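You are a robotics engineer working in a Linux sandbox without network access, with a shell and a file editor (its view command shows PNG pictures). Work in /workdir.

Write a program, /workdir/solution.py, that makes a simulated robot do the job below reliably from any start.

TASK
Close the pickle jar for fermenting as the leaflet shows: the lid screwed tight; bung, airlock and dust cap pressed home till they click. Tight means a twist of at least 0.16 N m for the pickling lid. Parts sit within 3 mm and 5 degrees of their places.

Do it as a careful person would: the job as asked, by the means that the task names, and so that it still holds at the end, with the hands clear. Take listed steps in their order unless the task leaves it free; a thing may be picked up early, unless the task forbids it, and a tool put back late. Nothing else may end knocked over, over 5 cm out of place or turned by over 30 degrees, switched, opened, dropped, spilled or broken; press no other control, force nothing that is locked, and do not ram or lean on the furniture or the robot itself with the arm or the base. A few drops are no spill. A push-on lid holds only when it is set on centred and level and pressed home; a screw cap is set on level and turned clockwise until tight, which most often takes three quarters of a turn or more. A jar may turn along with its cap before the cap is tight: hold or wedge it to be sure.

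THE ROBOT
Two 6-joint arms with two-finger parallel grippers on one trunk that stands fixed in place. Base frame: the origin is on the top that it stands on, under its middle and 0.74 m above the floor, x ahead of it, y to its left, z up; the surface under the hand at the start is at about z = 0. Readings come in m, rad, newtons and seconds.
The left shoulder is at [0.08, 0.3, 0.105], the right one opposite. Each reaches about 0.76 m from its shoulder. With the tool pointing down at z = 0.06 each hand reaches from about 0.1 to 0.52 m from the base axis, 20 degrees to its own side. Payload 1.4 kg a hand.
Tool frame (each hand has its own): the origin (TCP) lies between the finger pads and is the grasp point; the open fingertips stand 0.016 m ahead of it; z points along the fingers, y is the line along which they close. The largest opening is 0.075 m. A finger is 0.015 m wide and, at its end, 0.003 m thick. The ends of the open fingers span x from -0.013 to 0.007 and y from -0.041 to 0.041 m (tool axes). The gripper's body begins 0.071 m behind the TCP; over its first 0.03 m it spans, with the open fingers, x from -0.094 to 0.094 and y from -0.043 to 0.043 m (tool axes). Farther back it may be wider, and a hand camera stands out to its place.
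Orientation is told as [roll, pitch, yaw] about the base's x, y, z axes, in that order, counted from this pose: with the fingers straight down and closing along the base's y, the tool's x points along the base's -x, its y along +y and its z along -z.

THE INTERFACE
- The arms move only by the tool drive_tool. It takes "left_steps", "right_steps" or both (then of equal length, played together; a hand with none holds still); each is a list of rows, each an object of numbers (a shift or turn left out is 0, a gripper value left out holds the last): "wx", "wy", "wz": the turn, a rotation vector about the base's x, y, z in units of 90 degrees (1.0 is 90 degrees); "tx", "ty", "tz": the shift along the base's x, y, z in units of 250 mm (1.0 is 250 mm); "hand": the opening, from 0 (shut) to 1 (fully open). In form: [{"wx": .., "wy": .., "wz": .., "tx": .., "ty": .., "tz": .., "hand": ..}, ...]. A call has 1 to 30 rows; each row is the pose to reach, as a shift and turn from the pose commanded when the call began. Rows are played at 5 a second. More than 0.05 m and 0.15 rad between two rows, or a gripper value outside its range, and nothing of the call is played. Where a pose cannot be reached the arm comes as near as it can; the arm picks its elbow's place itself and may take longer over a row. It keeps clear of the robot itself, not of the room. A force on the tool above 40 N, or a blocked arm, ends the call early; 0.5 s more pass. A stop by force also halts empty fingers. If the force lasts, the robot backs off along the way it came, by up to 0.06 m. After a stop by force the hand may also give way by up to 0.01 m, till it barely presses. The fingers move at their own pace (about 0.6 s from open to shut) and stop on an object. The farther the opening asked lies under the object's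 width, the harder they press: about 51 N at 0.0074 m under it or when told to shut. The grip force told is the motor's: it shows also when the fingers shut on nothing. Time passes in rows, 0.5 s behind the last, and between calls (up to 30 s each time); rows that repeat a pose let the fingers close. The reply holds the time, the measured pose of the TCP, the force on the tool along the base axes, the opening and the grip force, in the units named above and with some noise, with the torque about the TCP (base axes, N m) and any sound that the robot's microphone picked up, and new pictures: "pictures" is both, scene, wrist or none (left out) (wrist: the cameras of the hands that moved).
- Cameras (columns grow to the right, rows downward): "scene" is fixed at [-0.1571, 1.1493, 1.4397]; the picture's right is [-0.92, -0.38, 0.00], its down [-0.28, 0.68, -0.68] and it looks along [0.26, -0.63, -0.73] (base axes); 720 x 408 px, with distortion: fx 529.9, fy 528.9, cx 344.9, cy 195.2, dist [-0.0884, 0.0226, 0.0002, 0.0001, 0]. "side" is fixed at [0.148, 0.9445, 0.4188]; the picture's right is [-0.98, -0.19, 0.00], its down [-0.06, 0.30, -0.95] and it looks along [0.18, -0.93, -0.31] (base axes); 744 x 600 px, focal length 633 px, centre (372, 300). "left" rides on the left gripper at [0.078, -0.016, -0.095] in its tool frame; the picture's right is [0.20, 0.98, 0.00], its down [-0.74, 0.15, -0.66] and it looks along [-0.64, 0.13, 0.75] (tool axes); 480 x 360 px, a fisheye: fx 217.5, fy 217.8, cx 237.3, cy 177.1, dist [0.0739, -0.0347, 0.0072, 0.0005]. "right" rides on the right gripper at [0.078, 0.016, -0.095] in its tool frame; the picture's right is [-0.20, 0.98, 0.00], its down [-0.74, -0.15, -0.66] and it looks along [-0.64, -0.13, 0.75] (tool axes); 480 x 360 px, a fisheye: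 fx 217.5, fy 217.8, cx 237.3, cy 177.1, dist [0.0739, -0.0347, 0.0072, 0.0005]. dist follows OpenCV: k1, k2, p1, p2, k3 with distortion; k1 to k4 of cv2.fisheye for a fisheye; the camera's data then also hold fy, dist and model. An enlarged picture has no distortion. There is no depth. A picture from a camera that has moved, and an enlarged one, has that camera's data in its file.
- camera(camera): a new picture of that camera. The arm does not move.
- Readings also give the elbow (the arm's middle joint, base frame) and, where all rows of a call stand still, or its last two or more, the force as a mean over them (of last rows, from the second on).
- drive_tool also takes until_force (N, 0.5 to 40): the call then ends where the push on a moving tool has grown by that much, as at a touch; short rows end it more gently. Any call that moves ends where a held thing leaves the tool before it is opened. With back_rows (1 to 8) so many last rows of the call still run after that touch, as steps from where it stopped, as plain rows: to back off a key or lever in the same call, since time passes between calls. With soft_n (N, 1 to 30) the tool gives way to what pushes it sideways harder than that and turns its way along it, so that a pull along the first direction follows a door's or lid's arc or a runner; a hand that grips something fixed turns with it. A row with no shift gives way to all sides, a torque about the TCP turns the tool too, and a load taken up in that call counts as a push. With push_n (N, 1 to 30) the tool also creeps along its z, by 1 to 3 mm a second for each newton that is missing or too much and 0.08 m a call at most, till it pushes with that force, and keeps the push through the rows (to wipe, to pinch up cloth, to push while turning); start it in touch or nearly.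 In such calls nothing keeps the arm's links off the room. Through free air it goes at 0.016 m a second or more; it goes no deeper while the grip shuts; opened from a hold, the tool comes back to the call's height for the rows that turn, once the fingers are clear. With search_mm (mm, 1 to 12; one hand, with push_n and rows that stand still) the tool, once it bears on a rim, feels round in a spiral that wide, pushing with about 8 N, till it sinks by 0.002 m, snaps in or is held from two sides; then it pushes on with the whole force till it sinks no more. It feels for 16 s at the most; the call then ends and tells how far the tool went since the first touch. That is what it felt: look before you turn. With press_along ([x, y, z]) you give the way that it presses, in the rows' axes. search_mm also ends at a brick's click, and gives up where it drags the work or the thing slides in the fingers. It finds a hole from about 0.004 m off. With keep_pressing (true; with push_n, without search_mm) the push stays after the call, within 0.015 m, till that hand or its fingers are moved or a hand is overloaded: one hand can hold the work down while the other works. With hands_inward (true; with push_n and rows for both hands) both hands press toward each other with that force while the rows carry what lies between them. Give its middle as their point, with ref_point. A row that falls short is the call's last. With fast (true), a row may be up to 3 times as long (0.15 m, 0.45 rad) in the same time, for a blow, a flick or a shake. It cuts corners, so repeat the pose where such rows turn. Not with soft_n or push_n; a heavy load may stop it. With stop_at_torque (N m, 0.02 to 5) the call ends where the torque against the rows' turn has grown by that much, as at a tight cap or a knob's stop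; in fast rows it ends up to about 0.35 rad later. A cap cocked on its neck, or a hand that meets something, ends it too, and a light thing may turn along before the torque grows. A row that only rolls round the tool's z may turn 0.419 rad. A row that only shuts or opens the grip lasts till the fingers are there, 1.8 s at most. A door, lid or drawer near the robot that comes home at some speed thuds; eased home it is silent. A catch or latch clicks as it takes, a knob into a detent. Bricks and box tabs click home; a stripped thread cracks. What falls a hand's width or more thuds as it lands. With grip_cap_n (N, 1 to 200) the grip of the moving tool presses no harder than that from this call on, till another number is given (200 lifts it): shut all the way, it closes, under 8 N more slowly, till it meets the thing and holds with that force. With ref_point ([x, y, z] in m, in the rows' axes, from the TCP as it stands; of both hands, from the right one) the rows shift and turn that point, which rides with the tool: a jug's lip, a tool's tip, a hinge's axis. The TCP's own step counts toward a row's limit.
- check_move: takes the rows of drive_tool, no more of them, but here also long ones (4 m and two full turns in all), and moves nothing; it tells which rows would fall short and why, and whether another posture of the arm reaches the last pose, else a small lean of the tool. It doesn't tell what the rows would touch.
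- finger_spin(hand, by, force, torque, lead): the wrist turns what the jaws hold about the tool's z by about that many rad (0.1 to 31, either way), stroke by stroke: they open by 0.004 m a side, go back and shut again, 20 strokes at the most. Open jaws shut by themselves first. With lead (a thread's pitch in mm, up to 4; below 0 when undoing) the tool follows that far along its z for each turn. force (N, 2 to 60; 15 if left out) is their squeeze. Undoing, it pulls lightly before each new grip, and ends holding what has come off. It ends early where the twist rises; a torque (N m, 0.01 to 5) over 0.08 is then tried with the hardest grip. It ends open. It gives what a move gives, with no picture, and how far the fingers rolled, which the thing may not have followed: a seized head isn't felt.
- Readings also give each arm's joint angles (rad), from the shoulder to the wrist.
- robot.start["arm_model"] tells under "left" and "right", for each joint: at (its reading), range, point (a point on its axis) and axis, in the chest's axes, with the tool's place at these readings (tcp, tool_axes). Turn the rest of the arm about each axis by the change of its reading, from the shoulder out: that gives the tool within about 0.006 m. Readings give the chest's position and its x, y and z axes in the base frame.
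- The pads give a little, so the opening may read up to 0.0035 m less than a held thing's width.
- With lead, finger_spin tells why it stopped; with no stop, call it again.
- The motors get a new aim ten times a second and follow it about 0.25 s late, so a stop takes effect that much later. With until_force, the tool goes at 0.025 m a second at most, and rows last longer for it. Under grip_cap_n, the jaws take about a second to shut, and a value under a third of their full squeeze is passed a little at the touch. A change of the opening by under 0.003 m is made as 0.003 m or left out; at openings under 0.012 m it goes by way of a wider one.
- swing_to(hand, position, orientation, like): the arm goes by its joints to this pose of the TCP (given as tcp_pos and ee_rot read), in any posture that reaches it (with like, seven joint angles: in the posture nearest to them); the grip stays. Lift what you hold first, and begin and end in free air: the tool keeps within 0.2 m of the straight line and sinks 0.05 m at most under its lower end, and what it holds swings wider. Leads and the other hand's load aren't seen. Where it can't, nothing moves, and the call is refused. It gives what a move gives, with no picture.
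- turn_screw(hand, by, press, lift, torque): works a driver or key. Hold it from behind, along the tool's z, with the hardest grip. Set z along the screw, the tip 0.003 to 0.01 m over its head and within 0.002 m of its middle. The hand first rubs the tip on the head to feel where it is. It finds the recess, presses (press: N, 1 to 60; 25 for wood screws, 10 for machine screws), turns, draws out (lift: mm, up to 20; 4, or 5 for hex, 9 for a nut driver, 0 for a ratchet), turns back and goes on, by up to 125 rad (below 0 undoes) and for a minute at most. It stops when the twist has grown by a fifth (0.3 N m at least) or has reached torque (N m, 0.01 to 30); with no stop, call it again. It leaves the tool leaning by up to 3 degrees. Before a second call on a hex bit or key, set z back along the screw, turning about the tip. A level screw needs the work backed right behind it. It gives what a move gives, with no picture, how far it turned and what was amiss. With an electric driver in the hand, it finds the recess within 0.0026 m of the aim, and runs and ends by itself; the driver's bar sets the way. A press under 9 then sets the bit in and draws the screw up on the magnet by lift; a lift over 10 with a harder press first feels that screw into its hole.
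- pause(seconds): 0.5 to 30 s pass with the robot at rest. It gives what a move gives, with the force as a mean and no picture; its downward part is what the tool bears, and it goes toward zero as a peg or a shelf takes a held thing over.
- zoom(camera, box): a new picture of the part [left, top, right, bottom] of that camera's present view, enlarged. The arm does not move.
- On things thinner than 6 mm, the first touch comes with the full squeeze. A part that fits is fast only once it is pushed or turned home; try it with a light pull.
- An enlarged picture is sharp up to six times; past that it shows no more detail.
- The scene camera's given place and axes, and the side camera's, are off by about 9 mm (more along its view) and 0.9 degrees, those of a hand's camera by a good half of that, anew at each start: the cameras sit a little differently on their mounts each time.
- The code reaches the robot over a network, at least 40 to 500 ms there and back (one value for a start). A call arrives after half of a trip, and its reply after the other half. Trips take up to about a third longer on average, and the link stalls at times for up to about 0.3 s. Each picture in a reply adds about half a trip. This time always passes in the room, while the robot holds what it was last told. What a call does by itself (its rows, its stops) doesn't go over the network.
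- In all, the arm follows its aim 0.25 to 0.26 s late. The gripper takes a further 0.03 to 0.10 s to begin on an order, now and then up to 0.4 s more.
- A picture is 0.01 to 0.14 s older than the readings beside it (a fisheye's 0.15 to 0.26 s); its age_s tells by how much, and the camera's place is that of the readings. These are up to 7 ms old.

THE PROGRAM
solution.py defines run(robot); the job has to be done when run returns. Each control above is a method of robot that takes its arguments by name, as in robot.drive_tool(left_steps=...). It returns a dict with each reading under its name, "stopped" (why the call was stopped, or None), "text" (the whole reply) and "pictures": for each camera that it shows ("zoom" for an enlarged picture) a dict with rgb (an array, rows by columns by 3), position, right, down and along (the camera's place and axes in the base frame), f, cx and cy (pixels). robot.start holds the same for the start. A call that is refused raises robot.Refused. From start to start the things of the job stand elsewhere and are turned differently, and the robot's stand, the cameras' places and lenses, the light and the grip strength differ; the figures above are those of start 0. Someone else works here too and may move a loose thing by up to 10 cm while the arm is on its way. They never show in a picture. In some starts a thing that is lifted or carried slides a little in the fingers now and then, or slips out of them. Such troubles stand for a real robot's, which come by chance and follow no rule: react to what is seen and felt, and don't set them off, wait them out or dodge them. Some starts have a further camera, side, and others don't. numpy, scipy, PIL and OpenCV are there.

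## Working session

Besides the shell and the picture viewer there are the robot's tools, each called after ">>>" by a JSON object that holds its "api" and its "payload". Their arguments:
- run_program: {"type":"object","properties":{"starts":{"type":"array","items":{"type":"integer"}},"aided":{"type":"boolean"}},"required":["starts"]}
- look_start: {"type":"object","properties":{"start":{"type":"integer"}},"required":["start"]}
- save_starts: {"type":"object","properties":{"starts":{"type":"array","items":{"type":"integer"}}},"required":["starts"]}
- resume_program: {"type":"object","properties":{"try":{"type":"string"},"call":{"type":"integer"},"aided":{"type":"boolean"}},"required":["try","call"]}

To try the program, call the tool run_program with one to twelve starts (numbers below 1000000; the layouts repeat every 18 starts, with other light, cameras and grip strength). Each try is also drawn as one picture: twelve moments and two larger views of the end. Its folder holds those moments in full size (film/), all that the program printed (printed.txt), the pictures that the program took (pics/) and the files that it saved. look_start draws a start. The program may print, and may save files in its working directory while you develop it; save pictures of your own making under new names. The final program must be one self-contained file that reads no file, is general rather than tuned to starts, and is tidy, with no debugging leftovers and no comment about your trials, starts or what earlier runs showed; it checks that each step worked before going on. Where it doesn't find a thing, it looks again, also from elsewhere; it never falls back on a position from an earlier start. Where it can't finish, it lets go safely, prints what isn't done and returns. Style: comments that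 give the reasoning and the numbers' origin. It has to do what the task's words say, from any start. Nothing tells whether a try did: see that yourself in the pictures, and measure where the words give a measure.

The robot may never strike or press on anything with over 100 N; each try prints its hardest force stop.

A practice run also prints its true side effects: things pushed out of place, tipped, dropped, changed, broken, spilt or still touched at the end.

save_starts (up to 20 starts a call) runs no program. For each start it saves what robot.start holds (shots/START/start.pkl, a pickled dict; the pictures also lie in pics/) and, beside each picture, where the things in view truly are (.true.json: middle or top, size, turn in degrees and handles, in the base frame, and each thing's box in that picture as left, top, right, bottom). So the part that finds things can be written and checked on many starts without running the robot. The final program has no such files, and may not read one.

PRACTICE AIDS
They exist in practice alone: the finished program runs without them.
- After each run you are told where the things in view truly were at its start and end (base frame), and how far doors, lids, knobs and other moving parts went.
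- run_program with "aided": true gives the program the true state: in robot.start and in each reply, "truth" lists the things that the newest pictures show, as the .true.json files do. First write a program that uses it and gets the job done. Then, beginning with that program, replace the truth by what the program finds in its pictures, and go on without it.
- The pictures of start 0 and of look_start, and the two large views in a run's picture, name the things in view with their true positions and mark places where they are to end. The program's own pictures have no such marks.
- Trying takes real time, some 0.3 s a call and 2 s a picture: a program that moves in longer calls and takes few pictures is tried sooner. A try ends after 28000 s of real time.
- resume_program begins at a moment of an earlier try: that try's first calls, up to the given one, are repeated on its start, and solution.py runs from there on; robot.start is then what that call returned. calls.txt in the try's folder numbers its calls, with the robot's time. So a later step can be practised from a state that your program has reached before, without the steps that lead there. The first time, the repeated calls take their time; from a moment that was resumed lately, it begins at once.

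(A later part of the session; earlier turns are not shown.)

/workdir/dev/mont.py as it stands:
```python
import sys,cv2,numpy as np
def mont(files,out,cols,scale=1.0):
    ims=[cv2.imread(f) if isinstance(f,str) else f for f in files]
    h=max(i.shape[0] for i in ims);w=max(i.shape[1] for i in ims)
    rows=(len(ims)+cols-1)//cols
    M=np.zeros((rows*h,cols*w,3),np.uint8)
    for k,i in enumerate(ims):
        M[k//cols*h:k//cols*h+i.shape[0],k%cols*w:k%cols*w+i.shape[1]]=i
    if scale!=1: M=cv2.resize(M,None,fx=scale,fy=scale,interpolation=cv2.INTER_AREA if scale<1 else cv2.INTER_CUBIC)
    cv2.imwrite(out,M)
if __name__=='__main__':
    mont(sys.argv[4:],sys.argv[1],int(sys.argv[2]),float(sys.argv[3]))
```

```bash
cd /workdir && ls . src dev && wc -l src/*.py && cat dev/h.py && cat solution.py
```

```text
.:
dev
pics
runs
shots
solution.py
src
start0

dev:
K.sh
L.sh
S.sh
__pycache__
b1.py
base.py
bundle.py
col.py
e1.py
e2.py
f1.py
g1.py
g2.py
h.py
j0.py
j1.py
j2.py
j3.py
j4.py
j5.py
k2.py
k3.py
kin.py
kin0.py
kin1.py
lib0.py
lk.py
m1.png
m2.png
meas.py
mk.sh
mont.py
p1.py
p2.py
prof.py
raw.py
rel.py
res1.pkl
s1.py
s2.py
t.py
v1.py
v2.py
x.py

src:
a_kin.py
b_room.py
c_see.py
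d_fit.py
e_arm.py
f_spot.py
g_table.py
h_plan.py
i_job.py
  155 src/a_kin.py
   63 src/b_room.py
  222 src/c_see.py
  261 src/d_fit.py
  266 src/e_arm.py
   76 src/f_spot.py
  116 src/g_table.py
  111 src/h_plan.py
  329 src/i_job.py
 1599 total
# practice harness: logs calls, saves overlays
import sys,pickle,os,time,glob,json
sys.path.insert(0,'/workdir/dev')
for f_ in sorted(glob.glob('/workdir/src/*.py')): exec(compile(open(f_).read(),f_,'exec'))
from mont import mont
np.set_printoptions(precision=1,suppress=True,linewidth=250)
NAMES={'pressing disc':'disc','stoneware weight':'weight','day ring':'ring','airlock bell':'bell','pickling lid':'lid','rubber bung':'bung','airlock':'airlock','dust cap':'cap','airlock block':'block','pickle jar':'jar','pickling leaflet':'leaflet','canning jar':'can'}
def truth(r): return {NAMES.get(t['name'],t['name']):t for t in r.get('truth') or []}
class Dev: item=None;calls=0;T={};fresh={};pic=None;n=0;log=None;t=0
def note(*a):
    if Dev.log is None: return
    print(f'[{Dev.calls}]',*[round(float(x),2) if isinstance(x,(float,np.floating)) else x for x in a],file=Dev.log,flush=True)
def tr(*names):
    o=[]
    for n in names:
        if n in Dev.fresh:
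            t=Dev.fresh[n];c=np.array(t['centre'])-(np.r_[Dev.T['jar']['centre'][:2],0] if 'jar' in Dev.T and n!='jar' else 0)
            o.append(f"<{n} {np.round(c*1e3).astype(int)} tilt {t['tilt']} yaw {t['yaw']}>")
    return ' '.join(o)
def overlay(v,items,up=1,text=''):
    im=cv2.resize(v.rgb[:,:,::-1].astype('u1'),None,fx=up,fy=up,interpolation=cv2.INTER_CUBIC)
    for model,pose,screens in items:
        e,px,n=drawn(v,model,pose,screens)
        if len(px)==0: continue
        off,cl=edge_offsets(v,e,px,n,2.0)
        for p,o,c in zip(px,off,cl):
            cv2.circle(im,tuple(int(x) for x in np.round(((p+.5)*up-.5)*16)),14,(0,255,0) if abs(o)<1 and c>.3 else (0,0,255),-1,cv2.LINE_AA,4)
    if v.size[0]==480: im=im[::-1,::-1].copy()
    cv2.putText(im,text,(3,16),0,.55,(0,0,0),3);cv2.putText(im,text,(3,16),0,.55,(255,255,255),1)
    return im
def show(v,items,tag,arm=None,**kw):
    if arm: kw.update(mount=(arm.mount.p,arm.mount.R),opening=arm.opening,side=arm.side,q=arm.q-arm.offsets,offsets=arm.offsets)
    if Dev.log is None: return
    os.makedirs('o',exist_ok=True);name=f'o/{Dev.calls:03d}_{tag}'
    cv2.imwrite(name+'.jpg',overlay(v,items,text=f'{Dev.calls} {tag}'),[1,92])
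    pickle.dump(dict(pic=Dev.pic,table=v.table,T=dict(Dev.T),fresh=Dev.fresh,poses=[(getattr(m,'name',''),p.p,p.R) for m,p,_ in items],**kw),open(name+'.pkl','wb'))
class Proxy:
    def __init__(s,robot):
        s.r=robot;s.start=robot.start;s.Refused=robot.Refused;Dev.T.update(truth(robot.start));Dev.log=open('log.txt','w')
    def __getattr__(s,name):
        def call(**kw):
            r=getattr(s.r,name)(**kw);Dev.calls+=1;Dev.t=r.get('t',Dev.t)
            if r.get('pictures'):
                Dev.fresh=truth(r);Dev.T.update(Dev.fresh);Dev.pic=list(r['pictures'].values())[0]
            if name in('drive_tool',):
                h='left' if 'left_steps' in kw else 'right';rows=kw[h+'_steps'];l=rows[-1]
                ex={k:v for k,v in r.items() if k not in('stopped','text','truth','pictures','t') and not k.startswith(('left_','right_','chest')) and 'joints allow' not in k}
                ex.update({k:v for k,v in r.items() if k.startswith(h) and k[len(h)+1:] not in('tcp_pos','ee_rot','force','moment','opening','grip_force','joint angles','elbow','mean force') and 'joints allow' not in k})
                f=lambda x,n=1:np.array2string(np.round(np.array(x,float),n),precision=n,separator=',').replace(' ','')
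                note(f"   t={r['t']:.0f} {h[0]} {len(rows)}r",f([l[k]*250 for k in('tx','ty','tz')]),f([l[k]*90 for k in('wx','wy','wz')]),{k:v for k,v in kw.items() if 'steps' not in k} or '','->',f(np.array(r[h+'_tcp_pos'])*1e3),'F',f(r[h+'_force']),'M',f(r[h+'_moment'],2),'o',round(r[h+'_opening']*1e3,1),r[h+'_grip_force'],(r['stopped'] or '')[:90],{k:str(v)[:100] for k,v in ex.items() if not k.startswith('stopped')} or '')
                if len(kw)>1 or r['stopped']: print(Dev.calls,r['text'],file=open('texts.txt','a'))
            return r
        return call
def true_obstacles(skip=()):
    o=[]
    for n,t in Dev.T.items():
        c=np.array(t['centre'])
        if n in skip: continue
        if n=='leaflet':
            h=np.radians(t['yaw']+90);o.append(Leaflet(c[:2]-.0965*np.array([np.cos(h),np.sin(h)]),h))
        elif n=='jar': o+=[Post(c,.042,.165),Post(c,.015,.135,(.031,.031)),Post(c,0,.04,(.059,.059)),Post(c,0,.012,(.013,.082))]
        else: o.append(Post(c,t['size'][0]/2*(1.4 if n=='block' else 1),t['foot_top_z'][1]))
    return o
def keep(job,tag):
    P_(open(f'state_{Dev.calls}_{tag}.pkl','wb')).dump(dict(job=job,T=Dev.T,calls=Dev.calls));note('STATE',tag)
class P_(pickle.Pickler):
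    def persistent_id(s,o):
        if isinstance(o,Proxy): return '@robot'
        if isinstance(o,list) and o and isinstance(o[0],tuple) and isinstance(o[0][0],View): return '@looks'
        return o.__name__ if isinstance(o,type) and globals().get(o.__name__) is o else None
class U_(pickle.Unpickler):
    def persistent_load(s,n): return Dev.robot if n=='@robot' else [] if n=='@looks' else globals()[n]
def restore(robot,path):
    Dev.robot=robot;st=U_(open(glob.glob('/workdir/runs/'+path)[0],'rb')).load();Dev.T.update(st['T']);Dev.calls=st['calls'];return st['job']
def leaflet_err(L):
    if 'leaflet' not in Dev.T or not L: return L and L.frame.p
    t=Dev.T['leaflet'];h=np.radians(t['yaw']+90);c=np.array(t['centre'][:2])-.0965*np.array([np.cos(h),np.sin(h)])
    return np.round((L.frame.p[:2]-c)*1e3),round((rotvec_of(L.frame.R)[2]-h)/DEG)
def err(n,pose):
    if n not in Dev.T: return np.round(pose.p*1e3,1)
    return np.round((pose.p-np.r_[Dev.T[n]['centre'][:2],0])*1e3,1)
exec(open('/workdir/dev/h.py').read())
def run(robot):
    job=restore(Proxy(robot),'014_start9/state_157_*.pkl')
    for a in job.arms: a.clicks=0
    t=time.process_time()
    for n in ('bung','airlock','bell','cap'): job.fit(n);print(n,time.process_time()-t)
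```

```bash
cd /workdir && cat src/i_job.py
```

```text
# --------------------------------------------------------------------------------------
# The job
# --------------------------------------------------------------------------------------

STROKE = 40 * DEG       # the hand turns the lid from this far on one side to this far on the other
CLICKING = ("bung", "airlock", "cap")
ON_AXIS = ("lid", *CLICKING)        # what these fit into centres them
GENTLY = {"step": 4 * MM, "until_force": 8}     # for moves that should touch nothing


class Job:
    def __init__(self, robot):
        self.robot = robot
        self.arms = [Arm(robot, side) for side in HANDS]
        self.arms[0].other, self.arms[1].other = self.arms[::-1]
        self.table = Table(self.arms)

    @property
    def jar(self):
        return self.table.places["jar"]

    def park(self, arm):
        if np.linalg.norm(arm.tool.p - arm.rest.p) > 0.03 or angle_between(arm.tool.R[:, 0], arm.rest.R[:, 0]) > 0.3:
            arm.travel(arm.rest, self.table.obstacles())

    def survey(self):
        wanted = ("jar", *PARTS)
        for arm in self.arms:
            calibrated = arm.calibrate()
            self.table.take_in(arm, arm.lens, wanted)
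            # Straight up first: the jar or the leaflet may be right beside the hand.
            bearing = arm.bearing(arm.tool.p)
            reach = min(np.linalg.norm((arm.tool.p - arm.kinematics.base)[:2]), 0.3)
            arm.reach(arm.stretched(bearing, reach, 0.225, 22 * DEG))
            if not (calibrated or arm.calibrate()):
                raise Failed(f"the {arm.side} camera doesn't make out its own fingers")
        self.table.find_leaflet()
        self.table.search(wanted)
        self.table.find_leaflet()
        note('SURVEY', {n: err(n, p) for n, p in self.table.places.items()}, leaflet_err(self.table.leaflet))  #D

    # Taking a part from the table

    def look_again(self, arm, name, near):
        self.table.places.pop(name, None)
        self.table.take_in(arm, arm.glance(), [name])
        self.table.search([name], near * [1, 1, 0])

    def pick(self, arm, name, axes):
        """Closes in on a part, look by look, and lifts it. False if things have changed and need a new plan."""
        table, how = self.table, HANDLING[name]
        planned = table.places[name]
        ease = Planner(table, name).ease_on_table(arm, planned.p, axes)
        top = PARTS[name].height + 8 * MM       # with the pinch this high, the fingertips pass over it

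        def over(height):
            return pinching(table.places[name].p + height * UP, axes)

        self.park(arm.other)
        hover = over(top + 0.05)
        arm.travel(hover, table.obstacles(), how.opening)
        table.take_in(arm, arm.glance())
        there = table.measure(arm, name, table.places[name], 25 * MM, 5 * DEG)
        if there and (apart(planned, table.places[name]) > 0.03
                      or Planner(table, name).ease_on_table(arm, table.places[name].p, axes) < min(0.4, ease - 0.15)):
            return False
        for height in (top + 8 * MM, how.pinch + 4 * MM):
            there = there and not arm.reach(over(height), **GENTLY) \
                and table.measure(arm, name, table.places[name], 7 * MM, 3 * DEG)
        if there:
            for _ in range(3):
                if np.linalg.norm(arm.tool.p - over(how.pinch).p) > 1.3 * MM:
                    arm.reach(over(how.pinch), step=3 * MM)
            there = self.close_on(arm, name, table.places[name])
        arm.reach(hover, step=12 * MM)
        if not there:
            self.look_again(arm, name, planned.p)
            return False
        del table.places[name]
        self.check_hold(arm)
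        return True

    @staticmethod
    def close_on(arm, name, place, squeeze=None):
        how = HANDLING[name]
        arm.grip(0, squeeze or how.squeeze)
        if abs(arm.opening + 1.5 * MM - how.width) > 4 * MM:        # the pads give about 1.5 mm
            arm.grip(how.opening)
            return False
        arm.part, arm.held, arm.closed_to = PARTS[name], arm.tool.inverse() @ place, arm.opening
        return True

    @staticmethod
    def let_go(arm, by=8 * MM):
        arm.grip(arm.opening + by)
        arm.part = None

    def check_hold(self, arm, view=None, screens=()):
        """Measures how the part sits in the fingers now; it may have slid."""
        own = view is None  #D
        # Over the jar its outline is less plain, and depth can be traded for tilt: a change has to be clearly better.
        doubt = 0.08 if view else -0.02
        view = view or arm.look(arm.part.outline(arm.held).reshape(-1, 3), 14 * MM)
        guess, screens = arm.mount.inverse() @ arm.held, [arm.screens()[0], *screens]
        fit = fit_edges(view, arm.part, guess, screens, 2, 0.05 * MM, 0.05 * DEG)
        for enough, within, tilt in ((0.88 - doubt, 3 * MM, 3 * DEG), (0.65, 16 * MM, 12 * DEG)):
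            if fit.support < enough:
                moved = find(view, arm.part, guess, screens, within, tilt)
                fit = moved if moved.merit > fit.merit + doubt else fit
        arm.held = arm.mount @ fit.pose
        note('held', arm.part.name, 'sup', fit.support, fit.count, 'wob', fit.wobble / DEG, 'moved', (fit.pose.out(arm.part.middle) - guess.out(arm.part.middle)) @ arm.mount.R.T / MM, angle_between(fit.pose.axis, guess.axis) / DEG, 'pinch', (np.hypot(*arm.held.local(PINCH)[:2]) / MM).round(1), arm.held.local(PINCH)[2] / MM, tr(arm.part.name)); Dev.item = (arm.part, fit.pose, screens)  #D
        if own: show(view, [Dev.item], arm.part.name + '_held', arm=arm)  #D

    @staticmethod
    def holding(arm, foot, heading=None):
        """The tool's pose that has the held part upright with its foot here."""
        axes = rot_between((arm.tool @ arm.held).axis, UP) @ arm.tool.R
        if heading is not None:
            axes = rot_z(heading - heading_of(axes)) @ axes
        return Pose(foot - axes @ arm.held.p, axes)

    def set_down(self, arm, point):
        name = arm.part.name
        lean = lean_of(self.holding(arm, point).R) / DEG
        heading = heading_of(Planner(self.table, name).stance(arm, lean, point)[1])
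        arm.travel(self.holding(arm, point + 0.04 * UP, heading), self.table.obstacles())
        self.check_hold(arm)
        arm.reach(self.holding(arm, point + 10 * MM * UP), **GENTLY)
        arm.reach(self.holding(arm, point - 10 * MM * UP), step=2 * MM, until_force=5)
        self.table.places[name] = stood_up(arm.tool @ arm.held, np.zeros(3))
        self.let_go(arm, 18 * MM)
        arm.rise(PARTS[name].height - HANDLING[name].pinch + 0.05)

    # Fitting a part to the jar

    def on_jar(self, arm, but=()):
        """The fitted parts as screens."""
        jar = arm.camera.inverse() @ self.jar
        hidden = ("disc", "weight", "bell") if "lid" in self.table.fitted else ()
        return [(PARTS[name], jar @ pose) for name, pose in self.table.fitted.items() if name not in (*but, *hidden)]

    def compare(self, arm, within=5 * MM, tilt=2 * DEG, also=None):
        """One picture of the jar and the held part, so that the arm's errors cancel between them.

        `also` is a part that is loose on the jar, as (model, pose). Returns the picture.
        """
        fitted = self.table.fitted
        marks = [name for name in ON_AXIS if name in fitted]
        model = Group([(PARTS[name], fitted[name]) for name in marks], 0.18 * UP) if marks else JAR
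        points = self.jar.out(MM * np.array(box((-33, 33), (-33, 33), (149, 191) if marks else (80, 163))))
        part, place = also or (arm.part, arm.tool @ arm.held)
        view = arm.look(arm.tool.local(np.vstack([points, *part.outline(place)])), within + 4 * MM)
        if arm.part:
            self.check_hold(arm, view, self.on_jar(arm))
        screens = arm.screens() + self.on_jar(arm, marks) + [(part, arm.camera.inverse() @ place)] * bool(also)
        guess = arm.camera.inverse() @ self.jar
        fit = find(view, model, guess, screens, within, tilt, 1e-4 if marks else tilt)
        if fit.support < SEEN:
            fit = max(fit, find(view, model, guess, screens, 35 * MM, 6 * DEG, 1e-4 if marks else tilt), key=lambda f: f.support)
        show(view, [(model, fit.pose, screens)] + [Dev.item] * bool(arm.part), part.name + '_jar', arm=arm)  #D
        note('jar sup', fit.support, fit.count, 'wob', fit.wobble / DEG, 'moved', arm.camera.R @ (fit.pose.out(model.middle) - guess.out(model.middle)) / MM, 'axis', (arm.camera @ fit.pose).axis[:2] / DEG, 'err', err('jar', self.jar), 'off', arm.offsets / DEG)  #D
        if fit.support < 0.8 * SEEN:
            raise Failed("the jar can't be made out")
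        arm.level(fit, 0.0)
        self.table.places["jar"] = stood_up(arm.camera @ fit.pose, model.middle)
        if arm.part: h = arm.tool @ arm.held; note('   REL', (h.out(arm.part.middle) - self.jar.p) / MM, 'foot', (h.p - self.jar.p) / MM, 'axis', h.axis[:2] / DEG, tr(arm.part.name))  #D
        return view

    def carry_to_jar(self, arm):
        how = HANDLING[arm.part.name]
        arm.travel(self.holding(arm, self.jar.p * [1, 1, 0] + how.arrival * UP, arm.bearing(self.jar.p)), self.table.obstacles())
        self.compare(arm, 22 * MM, 5 * DEG)

    def steer(self, arm, point, looks=1, force=5):
        """Brings the held part's foot to a point in the jar's axes, look by look."""
        for _ in range(looks):
            goal = self.holding(arm, self.jar.out(point), arm.bearing(self.jar.p))
            stopped = arm.reach(goal, step=2.5 * MM, until_force=force)
            self.compare(arm)
            miss = (arm.tool @ arm.held).p - self.jar.out(point)
            if stopped or np.linalg.norm(miss * [1, 1, 0.5]) < 1.1 * MM:      # the snuggest fit has 1.9 mm of play
                break

    def insert(self, arm):
        """Centres the held part and lowers it till it rests. If it meets a rim, it is lifted and centred anew."""
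        name, how = arm.part.name, HANDLING[arm.part.name]
        centre = self.table.fitted["disc"].p * [1, 1, 0] if name == "weight" else np.zeros(3)      # on the disc's stem

        def foot():
            return self.jar.local((arm.tool @ arm.held).p)

        def is_down(to):
            return foot()[2] < to + 3 * MM and np.linalg.norm(foot()[:2]) < 8 * MM

        for force in (5, 6, 8, 10):     # the joints' friction may have caused the stop
            if not is_down(how.rest):
                if foot()[2] < how.entry + 5 * MM:
                    note('JAM', foot() / MM)  #D
                    arm.rise(how.entry + 8 * MM - foot()[2])
                self.steer(arm, centre + (how.entry + 10 * MM) * UP, force=force + 3)
                self.steer(arm, centre + (how.entry + 4 * MM) * UP, 4, force + 3)
                keep(self, name + '_over')  #D
                self.steer(arm, centre + (how.rest + how.short) * UP, force=force)
            if name in ("disc", "weight") and is_down(how.rest + how.short):
                self.steer(arm, how.rest * UP, 3, force)        # nothing guides these two to the middle
            if is_down(how.rest):
                return
        raise Failed(f"the {name} doesn't go in")

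    def clicks_due(self, name):
        return CLICKING.index(name) + 1 - sum(arm.clicks for arm in self.arms) if name in CLICKING else 0

    def press(self, arm):
        """Pushes straight down, harder and harder, till all has clicked. Push fits take up to 24 N."""
        name = arm.part.name
        pinch = arm.held.local(PINCH)
        if np.hypot(*pinch[:2]) > 5 * MM or pinch[2] > PARTS[name].height + 3 * MM:
            return      # it has slid too far and needs a new grasp
        arm.grip(0)
        for force in (6, 11, 15, 19, 22, 25, 28, 31):
            if arm.push(force) or self.clicks_due(name) <= 0:
                break
        for force in (force + 3, 0.7 * force, 0.4 * force, 4, 2):       # under load the hand would spring as it opens
            arm.push(force)

    def screw(self, arm, lid):
        """Turns the lid clockwise, stroke by stroke, till it stops the hand twice, and returns its pose then.

        The tray holds the square jar.
        """
        how, part = HANDLING["lid"], PARTS["lid"]
        bearing, lean = arm.bearing(self.jar.p), np.clip(lean_of(arm.tool.R), 30 * DEG, 44 * DEG)

        def sweep(to, step):
            now = heading_of(rot_z(-bearing) @ arm.tool.R)
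            return [arm.reading_for(pinching(lid.out(how.pinch * UP), tool_axes(bearing + twist, lean)))
                    for twist in np.linspace(now, to, 2 + int(abs(to - now) / step))[1:]]

        stops = 0
        for _ in range(14):
            arm.drive(sweep(STROKE * (stops < 2), 6 * DEG))
            view = arm.look(part.outline(arm.tool.inverse() @ lid).reshape(-1, 3), 10 * MM)
            fit = find(view, part, arm.camera.inverse() @ lid, arm.screens(), 8 * MM, 3 * DEG)
            lid = arm.camera @ fit.pose
            note('STROKE sup', fit.support, (lid.p - self.jar.p) / MM, (arm.camera @ fit.pose).axis[:2] / DEG, tr('lid', 'jar')); show(view, [(part, fit.pose, arm.screens())], 'stroke', arm=arm)  #D
            if stops == 2:
                return lid
            arm.line(sweep(STROKE, 6 * DEG)[-1])
            if fit.support < 0.8 * SEEN or not self.close_on(arm, "lid", lid, 25):
                raise Failed("the lid is no longer on the jar's neck")
            # The thread runs at 0.05 N m, so 0.35 more is well over the 0.16 asked for.
            stopped = arm.drive(sweep(-STROKE, 5 * DEG), stop_at_torque=0.35)
            self.let_go(arm, 16 * MM)
            stops = stops + 1 if stopped and "torque" in stopped else 0
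        raise Failed("the lid doesn't get tight")

    def withdraw(self, arm, name):
        how = HANDLING[name]
        arm.rise(self.jar.p[2] + how.arrival + how.pinch - arm.tool.out(PINCH)[2])

    def inspect(self, arm, name):
        """Looks where on the jar a loose part is, and returns its pose."""
        how, part = HANDLING[name], PARTS[name]
        view = self.compare(arm, 8 * MM, also=(part, self.jar.shifted(how.seat * UP)))
        screens = arm.screens() + self.on_jar(arm)
        for height, within, tilt in ((how.seat, 5 * MM, 3 * DEG), ((how.seat + how.entry) / 2, 30 * MM, 15 * DEG)):
            fit = find(view, part, arm.camera.inverse() @ self.jar.shifted(height * UP), screens, within, tilt)
            seen = self.jar.inverse() @ arm.camera @ fit.pose; note('INSPECT', name, 'sup', fit.support, fit.count, seen.p / MM, seen.axis[:2] / DEG, 'due', self.clicks_due(name), tr(name)); show(view, [(part, fit.pose, screens)], name + '_done', arm=arm)  #D
            if fit.support > SEEN:
                return arm.camera @ fit.pose
        raise Dropped(f"the {name} isn't on the jar")

    def make_fast(self, arm):
        """Puts the held part in its place and checks it. While it isn't home, it is taken hold of again."""
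        name, how = arm.part.name, HANDLING[arm.part.name]
        for attempt in range(4):
            self.insert(arm)
            if name in CLICKING:
                self.press(arm)
            place = arm.tool @ arm.held
            self.let_go(arm, 7 * MM if name == "weight" else 14 * MM)       # the jar's mouth is narrow
            if name == "lid":
                place = self.screw(arm, place)
            self.withdraw(arm, name)
            if name != "lid":
                place = self.inspect(arm, name)
            off = self.jar.local(place.out(PARTS[name].middle)) - PARTS[name].middle - how.seat * UP
            # The task allows 3 mm and 5 degrees; the pictures are good to about 0.5 mm and 1 degree.
            if np.linalg.norm(off) < 2.4 * MM and angle_between(place.axis, UP) < 4 * DEG and self.clicks_due(name) <= 0:
                self.table.fitted[name] = ORIGIN.shifted(how.seat * UP + off * [1, 1, 0] * (name not in ON_AXIS))
                return
            note('RETAKE', name, off / MM)  #D
            axes = tool_axes(arm.bearing(self.jar.p), lean_of(arm.tool.R))
            if attempt == 3 or arm.reach(pinching(place.out(how.pinch * UP), axes), **GENTLY) \
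                    or not self.close_on(arm, name, place):
                break
        raise Failed(f"the {name} doesn't sit right")

    def fit(self, name):
        for _ in range(8):
            arm, axes, point = Planner(self.table, name).choose()
            try:
                if not self.pick(arm, name, axes):
                    continue
                if point is not None:
                    self.set_down(arm, point)
                    continue
                self.carry_to_jar(arm)
                self.make_fast(arm)
                keep(self, name + '_done')  #D
                return
            except Dropped as failure:
                note('DROPPED', failure); keep(self, name + '_dropped')  #D
                self.look_again(arm, name, arm.tool.p)
        raise Failed(f"the {name} couldn't be brought to the jar")


def run(robot):
    robot = Proxy(robot)  #D
    job = Job(robot)
    try:
        job.survey()
        keep(job, 'survey')  #D
        for name in PARTS:
            job.fit(name)
    except Failed as failure:
        print(failure)
    for arm in job.arms:
        job.park(arm)
```

```bash
cd /workdir && cat src/e_arm.py src/g_table.py src/h_plan.py
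```

```text
# --------------------------------------------------------------------------------------
# One arm with its gripper and camera
# --------------------------------------------------------------------------------------

class Failed(Exception):
    """A step didn't work; the message says how."""


class Dropped(Failed):
    """The part has left the fingers."""


WIDEST = 0.076      # the opening that "hand": 1 stands for
PINCH = MM * np.array([1, 0, 11])       # the middle of the fingertips, in tool axes
# How far each joint's aim has to lie ahead for one N m (rad), measured by pressing on the closed jar.
GIVE = np.array([0.008, 0.0035, 0.006, 0.075, 0.075, 0.075])


class Arm:
    def __init__(self, robot, side):
        self.robot, self.side = robot, side
        self.kinematics = Kinematics(robot.start["arm_model"][side], robot.start["chest position"])
        self.clicks = 0                     # push fits heard to snap home, less those heard to pop out
        self.take(robot.start)
        self.aim = self.read                # the commanded pose, from which rows count
        self.lag = np.zeros(6)              # the shift and turn by which the readings trail it
        self.offsets = np.zeros(6)          # true less read joint angles, as far as they are known
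        self.doubt = np.diag((DEG * np.array([0.1, 1.0, 1.0, 2.5, 1.0, 3.0])) ** 2)     # their covariance
        self.levelled_at = self.q
        self.lens = View(robot.start["pictures"][side])
        self.told_mount = self.mount = self.read.inverse() @ self.lens.told
        self.part = self.held = None        # what the fingers hold, and its pose in tool axes
        self.closed_to = 0.0                # the opening at which they took it
        self.other = None
        # At rest the hand is out to its own side, above the tallest part.
        self.rest = self.stretched(np.sign(self.kinematics.base[1]) * 35 * DEG, 0.25, 0.19, 15 * DEG)

    def stretched(self, bearing, reach, height, lean):
        foot = self.kinematics.base * [1, 1, 0]
        return Pose(foot + reach * rot_z(bearing)[:, 0] + height * UP, tool_axes(bearing, lean))

    def take(self, reply):
        def get(name):
            return np.array(reply[f"{self.side}_{name}"], float)

        self.read = Pose(get("tcp_pos"), Rotation.from_euler("xyz", get("ee_rot")).as_matrix() @ TOOL_DOWN)
        self.force = get("mean force" if f"{self.side}_mean force" in reply else "force")
        self.moment, self.opening = get("moment"), float(get("opening"))

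    def listen(self, reply):
        heard = reply.get("heard") or ""
        self.clicks += heard.count("snap") - heard.count("pop")

    @property
    def q(self):
        return self.kinematics.joints(self.read) + self.offsets

    @property
    def tool(self):
        """Where the tool truly is."""
        return self.kinematics.tool(self.q)

    @property
    def camera(self):
        return self.tool @ self.mount

    def bearing(self, point):
        return np.arctan2(*(point - self.kinematics.base)[1::-1])

    def reading_for(self, tool):
        return self.kinematics.tool(self.kinematics.joints(tool) - self.offsets)

    def spare(self, q):
        return self.kinematics.spare(q - self.offsets)

    def level(self, fit, height):
        """A Kalman step on the offsets, from the fit of a thing that is upright at a known height."""
        q, standing = self.q, self.mount @ fit.pose

        def errors(change):
            pose = self.kinematics.tool(q + change) @ standing
            return np.r_[pose.axis[:2], pose.p[2] - height]

        # Sag and play change with the posture: by about half a degree from the table to the jar.
        self.doubt += np.diag([0, 0.1, 0.1, 1, 1, 1]) * DEG ** 2 * (0.01 + 0.3 * np.abs(q - self.levelled_at).max())
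        slope = np.column_stack([(errors(1e-4 * e) - errors(0)) / 1e-4 for e in np.eye(6)])
        tilt = np.hypot(0.25 * DEG, 1.5 * fit.wobble)
        noise = np.diag([tilt, tilt, 2 * MM + 0.007 * np.linalg.norm(fit.pose.p)]) ** 2
        trust = np.linalg.inv(slope @ self.doubt @ slope.T + noise)
        trust *= min(1, 16 / (errors(0) @ trust @ errors(0)))       # over four sigmas off, it is rather a bad fit
        gain = self.doubt @ slope.T @ trust
        self.offsets, self.doubt = self.offsets - gain @ errors(0), self.doubt - gain @ slope @ self.doubt
        self.levelled_at = q

    # Looking

    def picture(self, reply, key):
        self.listen(reply)
        view = View(reply["pictures"][key], self.lens.table)
        self.read = view.told @ self.told_mount.inverse()       # the arm may have settled since its last reply
        return view

    def glance(self):
        return self.picture(self.robot.camera(camera=self.side), self.side)

    def look(self, points, margin):
        """An enlarged picture that takes in `points` (tool axes) and `margin` metres around them."""
        points = self.mount.local(points)
        pixels = self.lens.project(points)
        low, high = np.clip([pixels.min(axis=0), pixels.max(axis=0)], 0, self.lens.size)
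        half = (high - low).max() / 2 + margin * self.lens.focal[0] / np.linalg.norm(points, axis=1).mean()
        half = np.clip(half, 40, 150)       # from sixfold to the widest that a flat picture shows well
        centre = np.clip((low + high) / 2, half, self.lens.size - half)
        return self.picture(self.robot.zoom(camera=self.side, box=np.r_[centre - half, centre + half].tolist()), "zoom")

    def screens(self):
        """What the hand puts in front of its own camera."""
        tool = self.mount.inverse()
        return [(Fingers(self.opening), tool)] + ([(self.part, tool @ self.held)] if self.part else [])

    def calibrate(self):
        """Finds where the camera truly sits, from how it sees the open fingers."""
        fingers, guess = Fingers(self.opening), self.told_mount.inverse()
        view = self.look(MM * np.array(box([7], (-45, 45), (-25, 16))), 12 * MM)
        start = slide(view, fingers, guess, within=18 * MM, depths=np.linspace(0.87, 1.13, 11))
        fit = fit_edges(view, fingers, guess, shift=6 * MM, tilt=0.6 * DEG, spin=0.6 * DEG, start=start)
        self.mount = fit.pose.inverse()
        note('mount', self.side, fit.support, (self.mount.p - self.told_mount.p) / MM); show(view, [(fingers, fit.pose, ())], 'mount')  #D
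        return fit.support > 0.6

    # Moving

    def drive(self, poses, opening=None, **options):
        """Plays poses (as they are to be read) as rows. Returns why the robot stopped early, or None."""
        for first in range(0, len(poses), 30):
            rows = []
            for pose in poses[first:first + 30]:
                step = np.r_[(pose.p - self.aim.p) / 0.25, rotvec_of(pose.R @ self.aim.R.T) / (np.pi / 2)]
                rows.append(dict(zip(("tx", "ty", "tz", "wx", "wy", "wz"), step.tolist())))
                if opening is not None:
                    rows[-1]["hand"] = float(np.clip(opening / WIDEST, 0, 1))
            reply = self.robot.drive_tool(**{f"{self.side}_steps": rows}, **options)
            self.take(reply)
            self.listen(reply)
            stopped = reply["stopped"] or next((key for key in reply if "out of reach" in key), None)
            self.aim = self.read if stopped else pose
            note('      lag', (self.aim.p - self.read.p) @ rot_z(self.bearing(self.read.p)) / MM, rotvec_of(self.aim.R @ self.read.R.T) @ rot_z(self.bearing(self.read.p)) / DEG)  #D
            if self.part and opening is None and self.opening < self.closed_to - 5 * MM:
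                name, self.part = self.part.name, None
                raise Dropped(f"the {name} slipped out of the fingers")
            if stopped:
                return stopped
        return None

    def line(self, goal, step=20 * MM, settle=1, **options):
        """A straight move to a commanded pose, `step` a row, and `settle` rows to come to rest."""
        shift, turn = goal.p - self.aim.p, rotvec_of(goal.R @ self.aim.R.T)
        count = int(max(np.linalg.norm(shift) / step, np.linalg.norm(turn) / 0.08)) + 1
        shares = np.r_[np.arange(1, count + 1) / count, np.ones(settle)]
        return self.drive([Pose(self.aim.p + shift * k, rot_of(turn * k) @ self.aim.R) for k in shares], **options)

    def reach(self, tool, **options):
        """Brings the tool to a pose, aiming beyond it by as much as the soft joints have lately fallen short."""
        goal = self.reading_for(tool)
        stopped = self.line(Pose(goal.p + self.lag[:3], rot_of(self.lag[3:]) @ goal.R), **options)
        if not stopped:
            self.learn_lag()
        return stopped

    def learn_lag(self):
        lag = np.r_[self.aim.p - self.read.p, rotvec_of(self.aim.R @ self.read.R.T)]
        most = np.repeat([3.5 * MM, DEG], 3)       # more than this comes from touching something
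        self.lag += 0.6 * (np.clip(lag, -most, most) - self.lag)

    def rise(self, by):
        return self.reach(self.tool.shifted(by * UP), step=10 * MM)

    def grip(self, opening, force=200):
        self.drive([self.aim] * 3, opening, grip_cap_n=force)

    def push(self, force):
        """Moves the aim so that the fingertips come near to pressing straight down with `force`.

        The wrist is ten times softer than the arm, so an aim that only goes down pushes along the
        hand, sideways by half as much again. Hence each joint gets the lead that its own torque needs.
        """
        q = self.kinematics.joints(self.aim)
        torque = self.kinematics.jacobian(self.q, PINCH).T @ (self.force - force * UP)
        return self.line(self.kinematics.tool(q + 0.8 * GIVE * torque), step=4 * MM, settle=4)

    # Keeping clear

    def spheres(self, q, opening=None):
        """The hand with its wrist, the forearm, and the upper arm with the base."""
        shoulder, elbow, wrist, tool = self.kinematics.links(q)
        hand = hand_spheres(self.side, self.opening if opening is None else opening)
        if self.part and opening is None:
            hand = np.vstack([hand, self.part.spheres(self.held)])
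        motors = np.c_[wrist.out([[0.07, 0, -0.07], [0, 0, -0.01]]), [0.048, 0.048]]
        base = self.kinematics.base
        return (np.vstack([np.c_[tool.out(hand[:, :3]), hand[:, 3]], motors]), sphere_chain(elbow, wrist.p, 0.048, 6),
                np.vstack([sphere_chain(shoulder, elbow, 0.045, 6), sphere_chain(base * [1, 1, 0], base, 0.05, 3)]))

    def clearance(self, obstacles, opening=None):
        """A function of the joint angles: the least gap to the obstacles, the table and the robot itself.

        With `opening` it is for a grasp to come: the other arm rests, and the fingers may come down to the table.
        """
        other = self.other
        robot = np.vstack([MAST_SPHERES, *other.spheres(other.kinematics.joints(other.rest) if opening else other.q)])
        first = 2 * len(FINGER_SPHERES) if opening else 0

        def gap(q):
            hand, fore, upper = self.spheres(q, opening)
            moving = np.vstack([hand, fore, upper[2:6]])
            # The table's height and the arm's own links are known better than the rest, hence some grace.
            return min((hand[first:, 2] - hand[first:, 3]).min() + 0.005, sphere_gaps(hand, upper).min() + 0.015,
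                       sphere_gaps(moving, robot).min(),
                       *((thing.distance(moving[:, :3]) - moving[:, 3]).min() for thing in obstacles))

        return gap

    def between(self, a, b):
        """Joint angles from a to b, close enough together to be rows: 0.04 m and 0.13 rad."""
        count = 1
        while True:
            qs = np.linspace(a, b, count + 1)
            tools = [self.kinematics.tool(q) for q in qs]
            worst = max(max(np.linalg.norm(u.p - v.p) / 0.04, np.linalg.norm(rotvec_of(u.R @ v.R.T)) / 0.13)
                        for u, v in zip(tools, tools[1:]))
            if worst <= 1:
                return list(qs[1:])
            count = int(np.ceil(count * worst))

    def way_to(self, end, obstacles, first):
        """Joint angles to pass on the way to `end`. Try 0 is the direct way, later ones have random way points."""
        start, gap = self.kinematics.joints(self.aim) + self.offsets, self.clearance(obstacles)
        ends = [(q, gap(q) - 2 * MM) for q in (start, end)]

        def clear(q, margin):       # the margin may shrink towards the ends to what they have themselves
            return gap(q) > min(margin, *(least + 0.03 * np.abs(q - at).max() for at, least in ends))

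        random = np.random.default_rng(first)
        raised = np.array([0, -0.25, -0.1, -0.3, 0, 0])
        for attempt in range(first, 900):
            shares = np.linspace(0, 1, 2 + min(attempt, 1 + attempt % 2))[1:-1, None]
            via = start + (end - start) * shares + min(attempt / 60, 1.5) * (
                raised + 0.3 * random.normal(size=(len(shares), 6)))
            stops = [start, *np.clip(via, *(self.kinematics.limits + [0.12, -0.12]).T), end]
            if any(self.spare(q) < 0 for q in stops[1:-1]):
                continue
            path = [q for a, b in zip(stops, stops[1:]) for q in np.linspace(a, b, 3 + int(np.abs(b - a).max() / 0.05))]
            if all(clear(q, 0.04 - attempt * 3e-5) for q in random.permutation(path)):
                note('travel', attempt, [round(e[1], 3) for e in ends])  #D
                return [q for a, b in zip(stops, stops[1:]) for q in self.between(a, b)]
        raise Failed(f"the {self.side} arm finds no clear way")

    def travel(self, tool, obstacles, opening=None):
        """Goes to a far pose by the joints. If something stops it, it tries a higher way."""
        for first in (0, 60, 90):
            way = self.way_to(self.kinematics.joints(tool), obstacles, first)
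            self.drive([self.kinematics.tool(q - self.offsets) for q in way + way[-1:] * 2], opening)
            if np.linalg.norm(self.tool.p - tool.p) < 0.025:
                self.lag[:] = 0
                return self.learn_lag()
        raise Failed(f"the {self.side} arm is blocked")
# --------------------------------------------------------------------------------------
# What is known of the table, and looking for what isn't
# --------------------------------------------------------------------------------------

JAR = Jar()
SEEN = 0.55     # least support of a fit that is taken as true: right ones have 0.65 to 0.95, wrong ones 0.4


def stood_up(pose, about):
    return pose.turned(rot_between(pose.axis, UP), pose.out(about))


def apart(a, b):
    return np.linalg.norm((a.p - b.p)[:2])


class Table:
    def __init__(self, arms):
        self.arms = arms
        self.places = {}        # the jar, the block and the loose parts: pose of the foot
        self.fitted = {}        # the parts that are in place: pose of the foot in the jar's axes
        self.leaflet = None
        self.looks = []         # the wide pictures so far, each with its arm and read joint angles

    def obstacles(self, but=()):
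        posts = [Post(place.p, SHAPES[name].radius + 0.009 * (name == "block"), SHAPES[name].height)
                 for name, place in self.places.items() if name not in ("jar", *but)]
        if "jar" not in self.places:        # it may be anywhere in front of the robot
            posts.append(Post([0.55, 0], 0, Jar.RIM_HEIGHT, (0.3, 1.0)))
        elif "jar" not in but:              # neck, body, tray, the tray's tabs, and what is on the jar
            at = self.places["jar"].p
            posts += [Post(at, 0.042, Jar.RIM_HEIGHT), Post(at, 0.015, 0.135, (0.031, 0.031)),
                      Post(at, 0, 0.04, (0.059, 0.059)), Post(at, 0, 0.012, (0.013, 0.082))]
            posts += [Post(at, PARTS[name].radius, pose.p[2] + PARTS[name].height) for name, pose in self.fitted.items()]
        return posts + [self.leaflet] * bool(self.leaflet)

    def measure(self, arm, name, guess, within, tilt):
        """A close look at a thing that stands on the table. Notes its place and tells whether it was there."""
        model, shape = PARTS.get(name, JAR), SHAPES[name]
        outline = shape.outline(arm.tool.inverse() @ guess).reshape(-1, 3)
        view = arm.look(outline, within + (0.02 if name == "jar" else 0.005))
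        screens = arm.screens()
        fit = find(view, model, arm.camera.inverse() @ guess, screens, within, tilt, 5 * DEG if name == "jar" else 1e-4)
        seen = arm.camera @ fit.pose
        there = fit.support > SEEN and angle_between(seen.axis, UP) < 2 * tilt + 3 * DEG
        if there:
            arm.level(fit, 0.0)
            self.places[name] = stood_up(arm.camera @ fit.pose, model.middle)
        note('measure', name, 'sup', fit.support, fit.count, 'wob', fit.wobble / DEG, 'moved', (seen.p - guess.p) / MM, 'axis', seen.axis[:2] / DEG, 'err', err(name, arm.camera @ fit.pose), 'off', arm.offsets / DEG, '' if there else 'NOT THERE'); show(view, [(model, fit.pose, screens)], name, arm=arm)  #D
        return there

    def take_in(self, arm, view, wanted=()):
        """Learns from a wide picture where the wanted things are, and whether others have been moved."""
        self.looks.append((view, arm, arm.q - arm.offsets))
        for name in ("jar", *PARTS, "block"):
            if name not in (*wanted, *self.places, "block"):
                continue
            for score, place in spot(view, arm.camera, name)[:2]:
                distance = np.linalg.norm(place.p - arm.camera.p)
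                if name in wanted and name not in self.places:
                    if score > 0.45 and distance < 0.62 and self.measure(arm, name, place, 0.1 * distance, 5 * DEG):
                        break
                elif name != "jar" and score > (0.72 if name == "block" else 0.8) and distance < 0.42:
                    note('update', name, score, distance, 'was', name in self.places and err(name, self.places[name]), 'now', err(name, place))  #D
                    self.places[name] = place
                    break

    def find_leaflet(self):
        self.leaflet = spot_leaflet([(view, arm.kinematics.tool(q + arm.offsets) @ arm.mount)
                                     for view, arm, q in self.looks]) or self.leaflet

    def lookouts(self):
        """Hand poses above the jar's height. With the wrist rolled, the camera sees the arm's own foot."""
        for arm, bearing, (reach, roll) in itertools.product(
                self.arms, np.arange(-90, 91, 15) * DEG, [(0.2, 0), (0.3, 0), (0.26, -50), (0.26, 50), (0.26, -100), (0.26, 100)]):
            q = arm.kinematics.joints(arm.stretched(bearing, reach, 0.225, 22 * DEG))
            yield arm, q + [0, 0, 0, 0, 0, roll * DEG]

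    def in_sight(self, arm, q, cells):
        """How well the arm's camera would see each of these points of the table, from 0 to 1."""
        camera = arm.kinematics.tool(q) @ arm.mount
        distance = np.linalg.norm(cells - camera.p, axis=1)
        quality = arm.lens.shows(arm.lens.project(camera.local(cells)), 35) * np.clip((0.62 - distance) / 0.2, 0, 1)
        spheres = np.vstack([*arm.spheres(q), *arm.other.spheres(arm.other.q), MAST_SPHERES]) - [*camera.p, 0]
        away = np.linalg.norm(spheres[:, :3], axis=1)
        along = unit(cells - camera.p) @ spheres[:, :3].T
        behind = (along > 0.05) & (along < distance[:, None]) & (away ** 2 - along ** 2 < (spheres[:, 3] + 0.08 * away) ** 2)
        quality *= ~behind.any(axis=1)
        if "jar" in self.places:
            jar = Post(self.places["jar"].p, 0.07, Jar.RIM_HEIGHT)
            for share in np.linspace(0, 0.6, 7):
                quality *= jar.distance(cells + share * (camera.p - cells)) > 0
        return quality

    def search(self, wanted, near=None):
        """Looks from one place after another, always at the most of what is unseen, till all are found."""
        x, y = np.mgrid[0:0.68:0.035, -0.75:0.75:0.035]
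        cells = np.c_[x.ravel(), y.ravel(), 0 * x.ravel()]
        unseen = np.ones(len(cells)) if near is None else 0.02 + np.exp(-((cells - near) ** 2).sum(axis=1) / 0.15 ** 2)
        unseen *= np.exp(-((cells[:, 0] - 0.35) / 0.35) ** 2 - (cells[:, 1] / 0.55) ** 2)        # likelier in front
        if self.leaflet:
            unseen *= self.leaflet.distance(cells) > 0
        lookouts = list(self.lookouts())
        for _ in range(20):
            if all(name in self.places for name in wanted):
                return
            gaps = {arm: arm.clearance(self.obstacles()) for arm in self.arms}
            sights = [self.in_sight(arm, q, cells) * (gaps[arm](q) > 0.035) for arm, q in lookouts]
            best = np.argmax(sights @ unseen)
            arm, q = lookouts.pop(best)
            unseen *= 1 - 0.85 * sights[best]
            arm.travel(arm.kinematics.tool(q), self.obstacles(), WIDEST)
            self.take_in(arm, arm.glance(), wanted)
        missing = [name for name in wanted if name not in self.places]
        if missing:
            raise Failed(f"the {' and the '.join(missing)} can't be found")
# --------------------------------------------------------------------------------------
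# Which hand takes a part, and how
# --------------------------------------------------------------------------------------

class Handling:
    """How a part is taken and where it goes. Lengths are given in mm, angles in degrees.

    pinch, width: how far above its foot the fingertips take it, and its width there
    entry, rest, seat: the height of its foot where it can first touch what it goes on, where it
        is let go or the pressing begins, and when it is home
    leans: the least, best and most that the hand may lean; the wrist can't point straight down
        at the jar's height, and with too much lean the fingers don't pass the jar's mouth
    short: how far above its rest the way down is aimed; under 0 for those that have to touch
    squeeze: the grip in N while it is carried; light for thin parts and for rubber, which would lose its shape
    """

    def __init__(self, pinch, width, entry, rest, seat, leans, short=0, squeeze=200):
        self.pinch, self.width, self.entry, self.rest, self.seat = MM * np.array([pinch, width, entry, rest, seat])
        self.leans, self.short, self.squeeze = leans, short * MM, squeeze
        self.opening = min(self.width + 24 * MM, WIDEST)
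        self.arrival = self.entry + 20 * MM         # more than the jar's height can be misjudged


HANDLING = {
    "disc": Handling(27, 14, 163, 121.5, 120, (12, 24, 44), 7),
    "weight": Handling(20, 42, 163, 126, 125, (12, 22, 32), 7),
    "lid": Handling(31, 48, 164, 155, 149, (28, 34, 44), -2),
    "ring": Handling(9.5, 58, 191, 168.5, 167, (16, 28, 44), 0, 25),
    "bung": Handling(25, 33, 191, 178.5, 177, (16, 26, 44), -2, 16),       # any lower, the fingers land on the knob
    "airlock": Handling(62, 36, 203, 186, 183, (20, 30, 52), -2),
    "bell": Handling(30, 24, 259, 240, 213, (24, 34, 48), 0, 25),          # the fingers don't fit into the cup
    "cap": Handling(9.5, 44, 259, 252, 249, (24, 32, 48), -2),
}


def pinching(point, axes):
    return Pose(point - axes @ PINCH, axes)


class Planner:
    """Scores ways to take one part. From 1 up a way is comfortable, under 0 impossible.

    All parts are round, so the hand may come from any side; only its lean has to stay the same
    from the table to the jar. Where no arm can do both, the part is first set down nearer.
    """

    TWISTS = sorted(range(-130, 131, 10), key=abs)

    def __init__(self, table, name):
        self.table, self.name, self.how = table, name, HANDLING[name]
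        self.others = table.obstacles(but=[name])
        self.on_table = {arm: arm.clearance(self.others, self.how.opening) for arm in table.arms}
        self.at_jar = {arm: arm.clearance(table.obstacles(but=["jar"]), self.how.opening) for arm in table.arms}

    @staticmethod
    def ease(arm, gap, tools):
        """Counted in 0.12 rad to the joints' limits and 20 mm of room."""
        qs = [arm.kinematics.joints(tool) for tool in tools]
        joints = min(1.4, *(arm.spare(q) / 0.12 for q in qs))
        return joints - 1 if joints < 0 else min(joints, *(gap(q) / 0.02 for q in qs))

    def ease_on_table(self, arm, foot, axes):
        heights = np.linspace(self.how.pinch, PARTS[self.name].height + 0.06, 3)
        return self.ease(arm, self.on_table[arm], [pinching(foot + z * UP, axes) for z in heights])

    def stance(self, arm, lean, foot):
        """The score and tool axes of the best side to come from; straight from the shoulder is preferred."""
        best = (-np.inf, None)
        for twist in self.TWISTS:
            if best[0] < 1.4 - 0.002 * abs(twist):
                axes = tool_axes(arm.bearing(foot) + twist * DEG, lean * DEG)
                best = max(best, (self.ease_on_table(arm, foot, axes) * (1 - abs(twist) / 700), axes), key=lambda b: b[0])
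        return best

    def ease_at_jar(self, arm, lean):
        jar, how = self.table.places["jar"].p, self.how
        stops = [(how.arrival, 0), (how.rest, 0)] + [(how.seat, -STROKE), (how.rest, STROKE)] * (self.name == "lid")
        return self.ease(arm, self.at_jar[arm], [
            pinching(jar + (z + how.pinch) * UP, tool_axes(arm.bearing(jar) + twist, lean * DEG)) for z, twist in stops])

    def choose(self):
        """The arm and its tool axes at the part, and the point on the table to carry it to (None for the jar)."""
        least, best, most = self.how.leans
        foot = self.table.places[self.name].p
        takes = {way: self.stance(*way, foot) for way in itertools.product(self.table.arms, range(-8, 61, 4))}
        fits = {way: self.ease_at_jar(*way) for way in takes if least <= way[1] <= most}

        def liking(way):
            return 1 - 0.012 * abs(way[1] - best)

        direct = max(fits, key=lambda way: min(fits[way], takes[way][0]) * liking(way))
        choice = (min(fits[direct], takes[direct][0]), direct, None)
        # Setting a part down costs little, but the airlock would have to balance on its stem again.
        worth = 0.05 if self.name == "airlock" else 0.4
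        second = max(fits, key=lambda way: fits[way] * liking(way))
        firsts = sorted(takes, key=lambda way: -takes[way][0] * liking(way))[:4]
        # Between the shoulders there is sure to be table.
        points = np.array(box(np.arange(0.15, 0.5, 0.04), np.arange(-0.3, 0.31, 0.04), [0.0]))
        room = np.min([thing.distance(points + 0.005 * UP) for thing in self.others], axis=0) - PARTS[self.name].radius
        for index, first in itertools.product(np.argsort(-room), firsts):
            score = worth * min(takes[first][0], fits[second], room[index] / 0.04)
            for way in (second, first):
                if score > max(choice[0], 0) + 0.02 * worth:
                    score = min(score, worth * self.stance(*way, points[index])[0])
            if score > max(choice[0], 0) + 0.02 * worth:
                choice = (score, first, points[index])
        score, way, point = choice
        note('PLAN', self.name, score, way[0].side, way[1], 'twist', (np.arctan2(-takes[way][1][0, 1], takes[way][1][1, 1]) - way[0].bearing(foot)) / DEG, 'direct', min(fits[direct], takes[direct][0]), 'via', point if point is None else point / MM)  #D
        if score < -0.1:        # the spheres are about 2 mm fatter than the hand
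            raise Failed(f"no hand can get at the {self.name}")
        return way[0], takes[way][1], point
```

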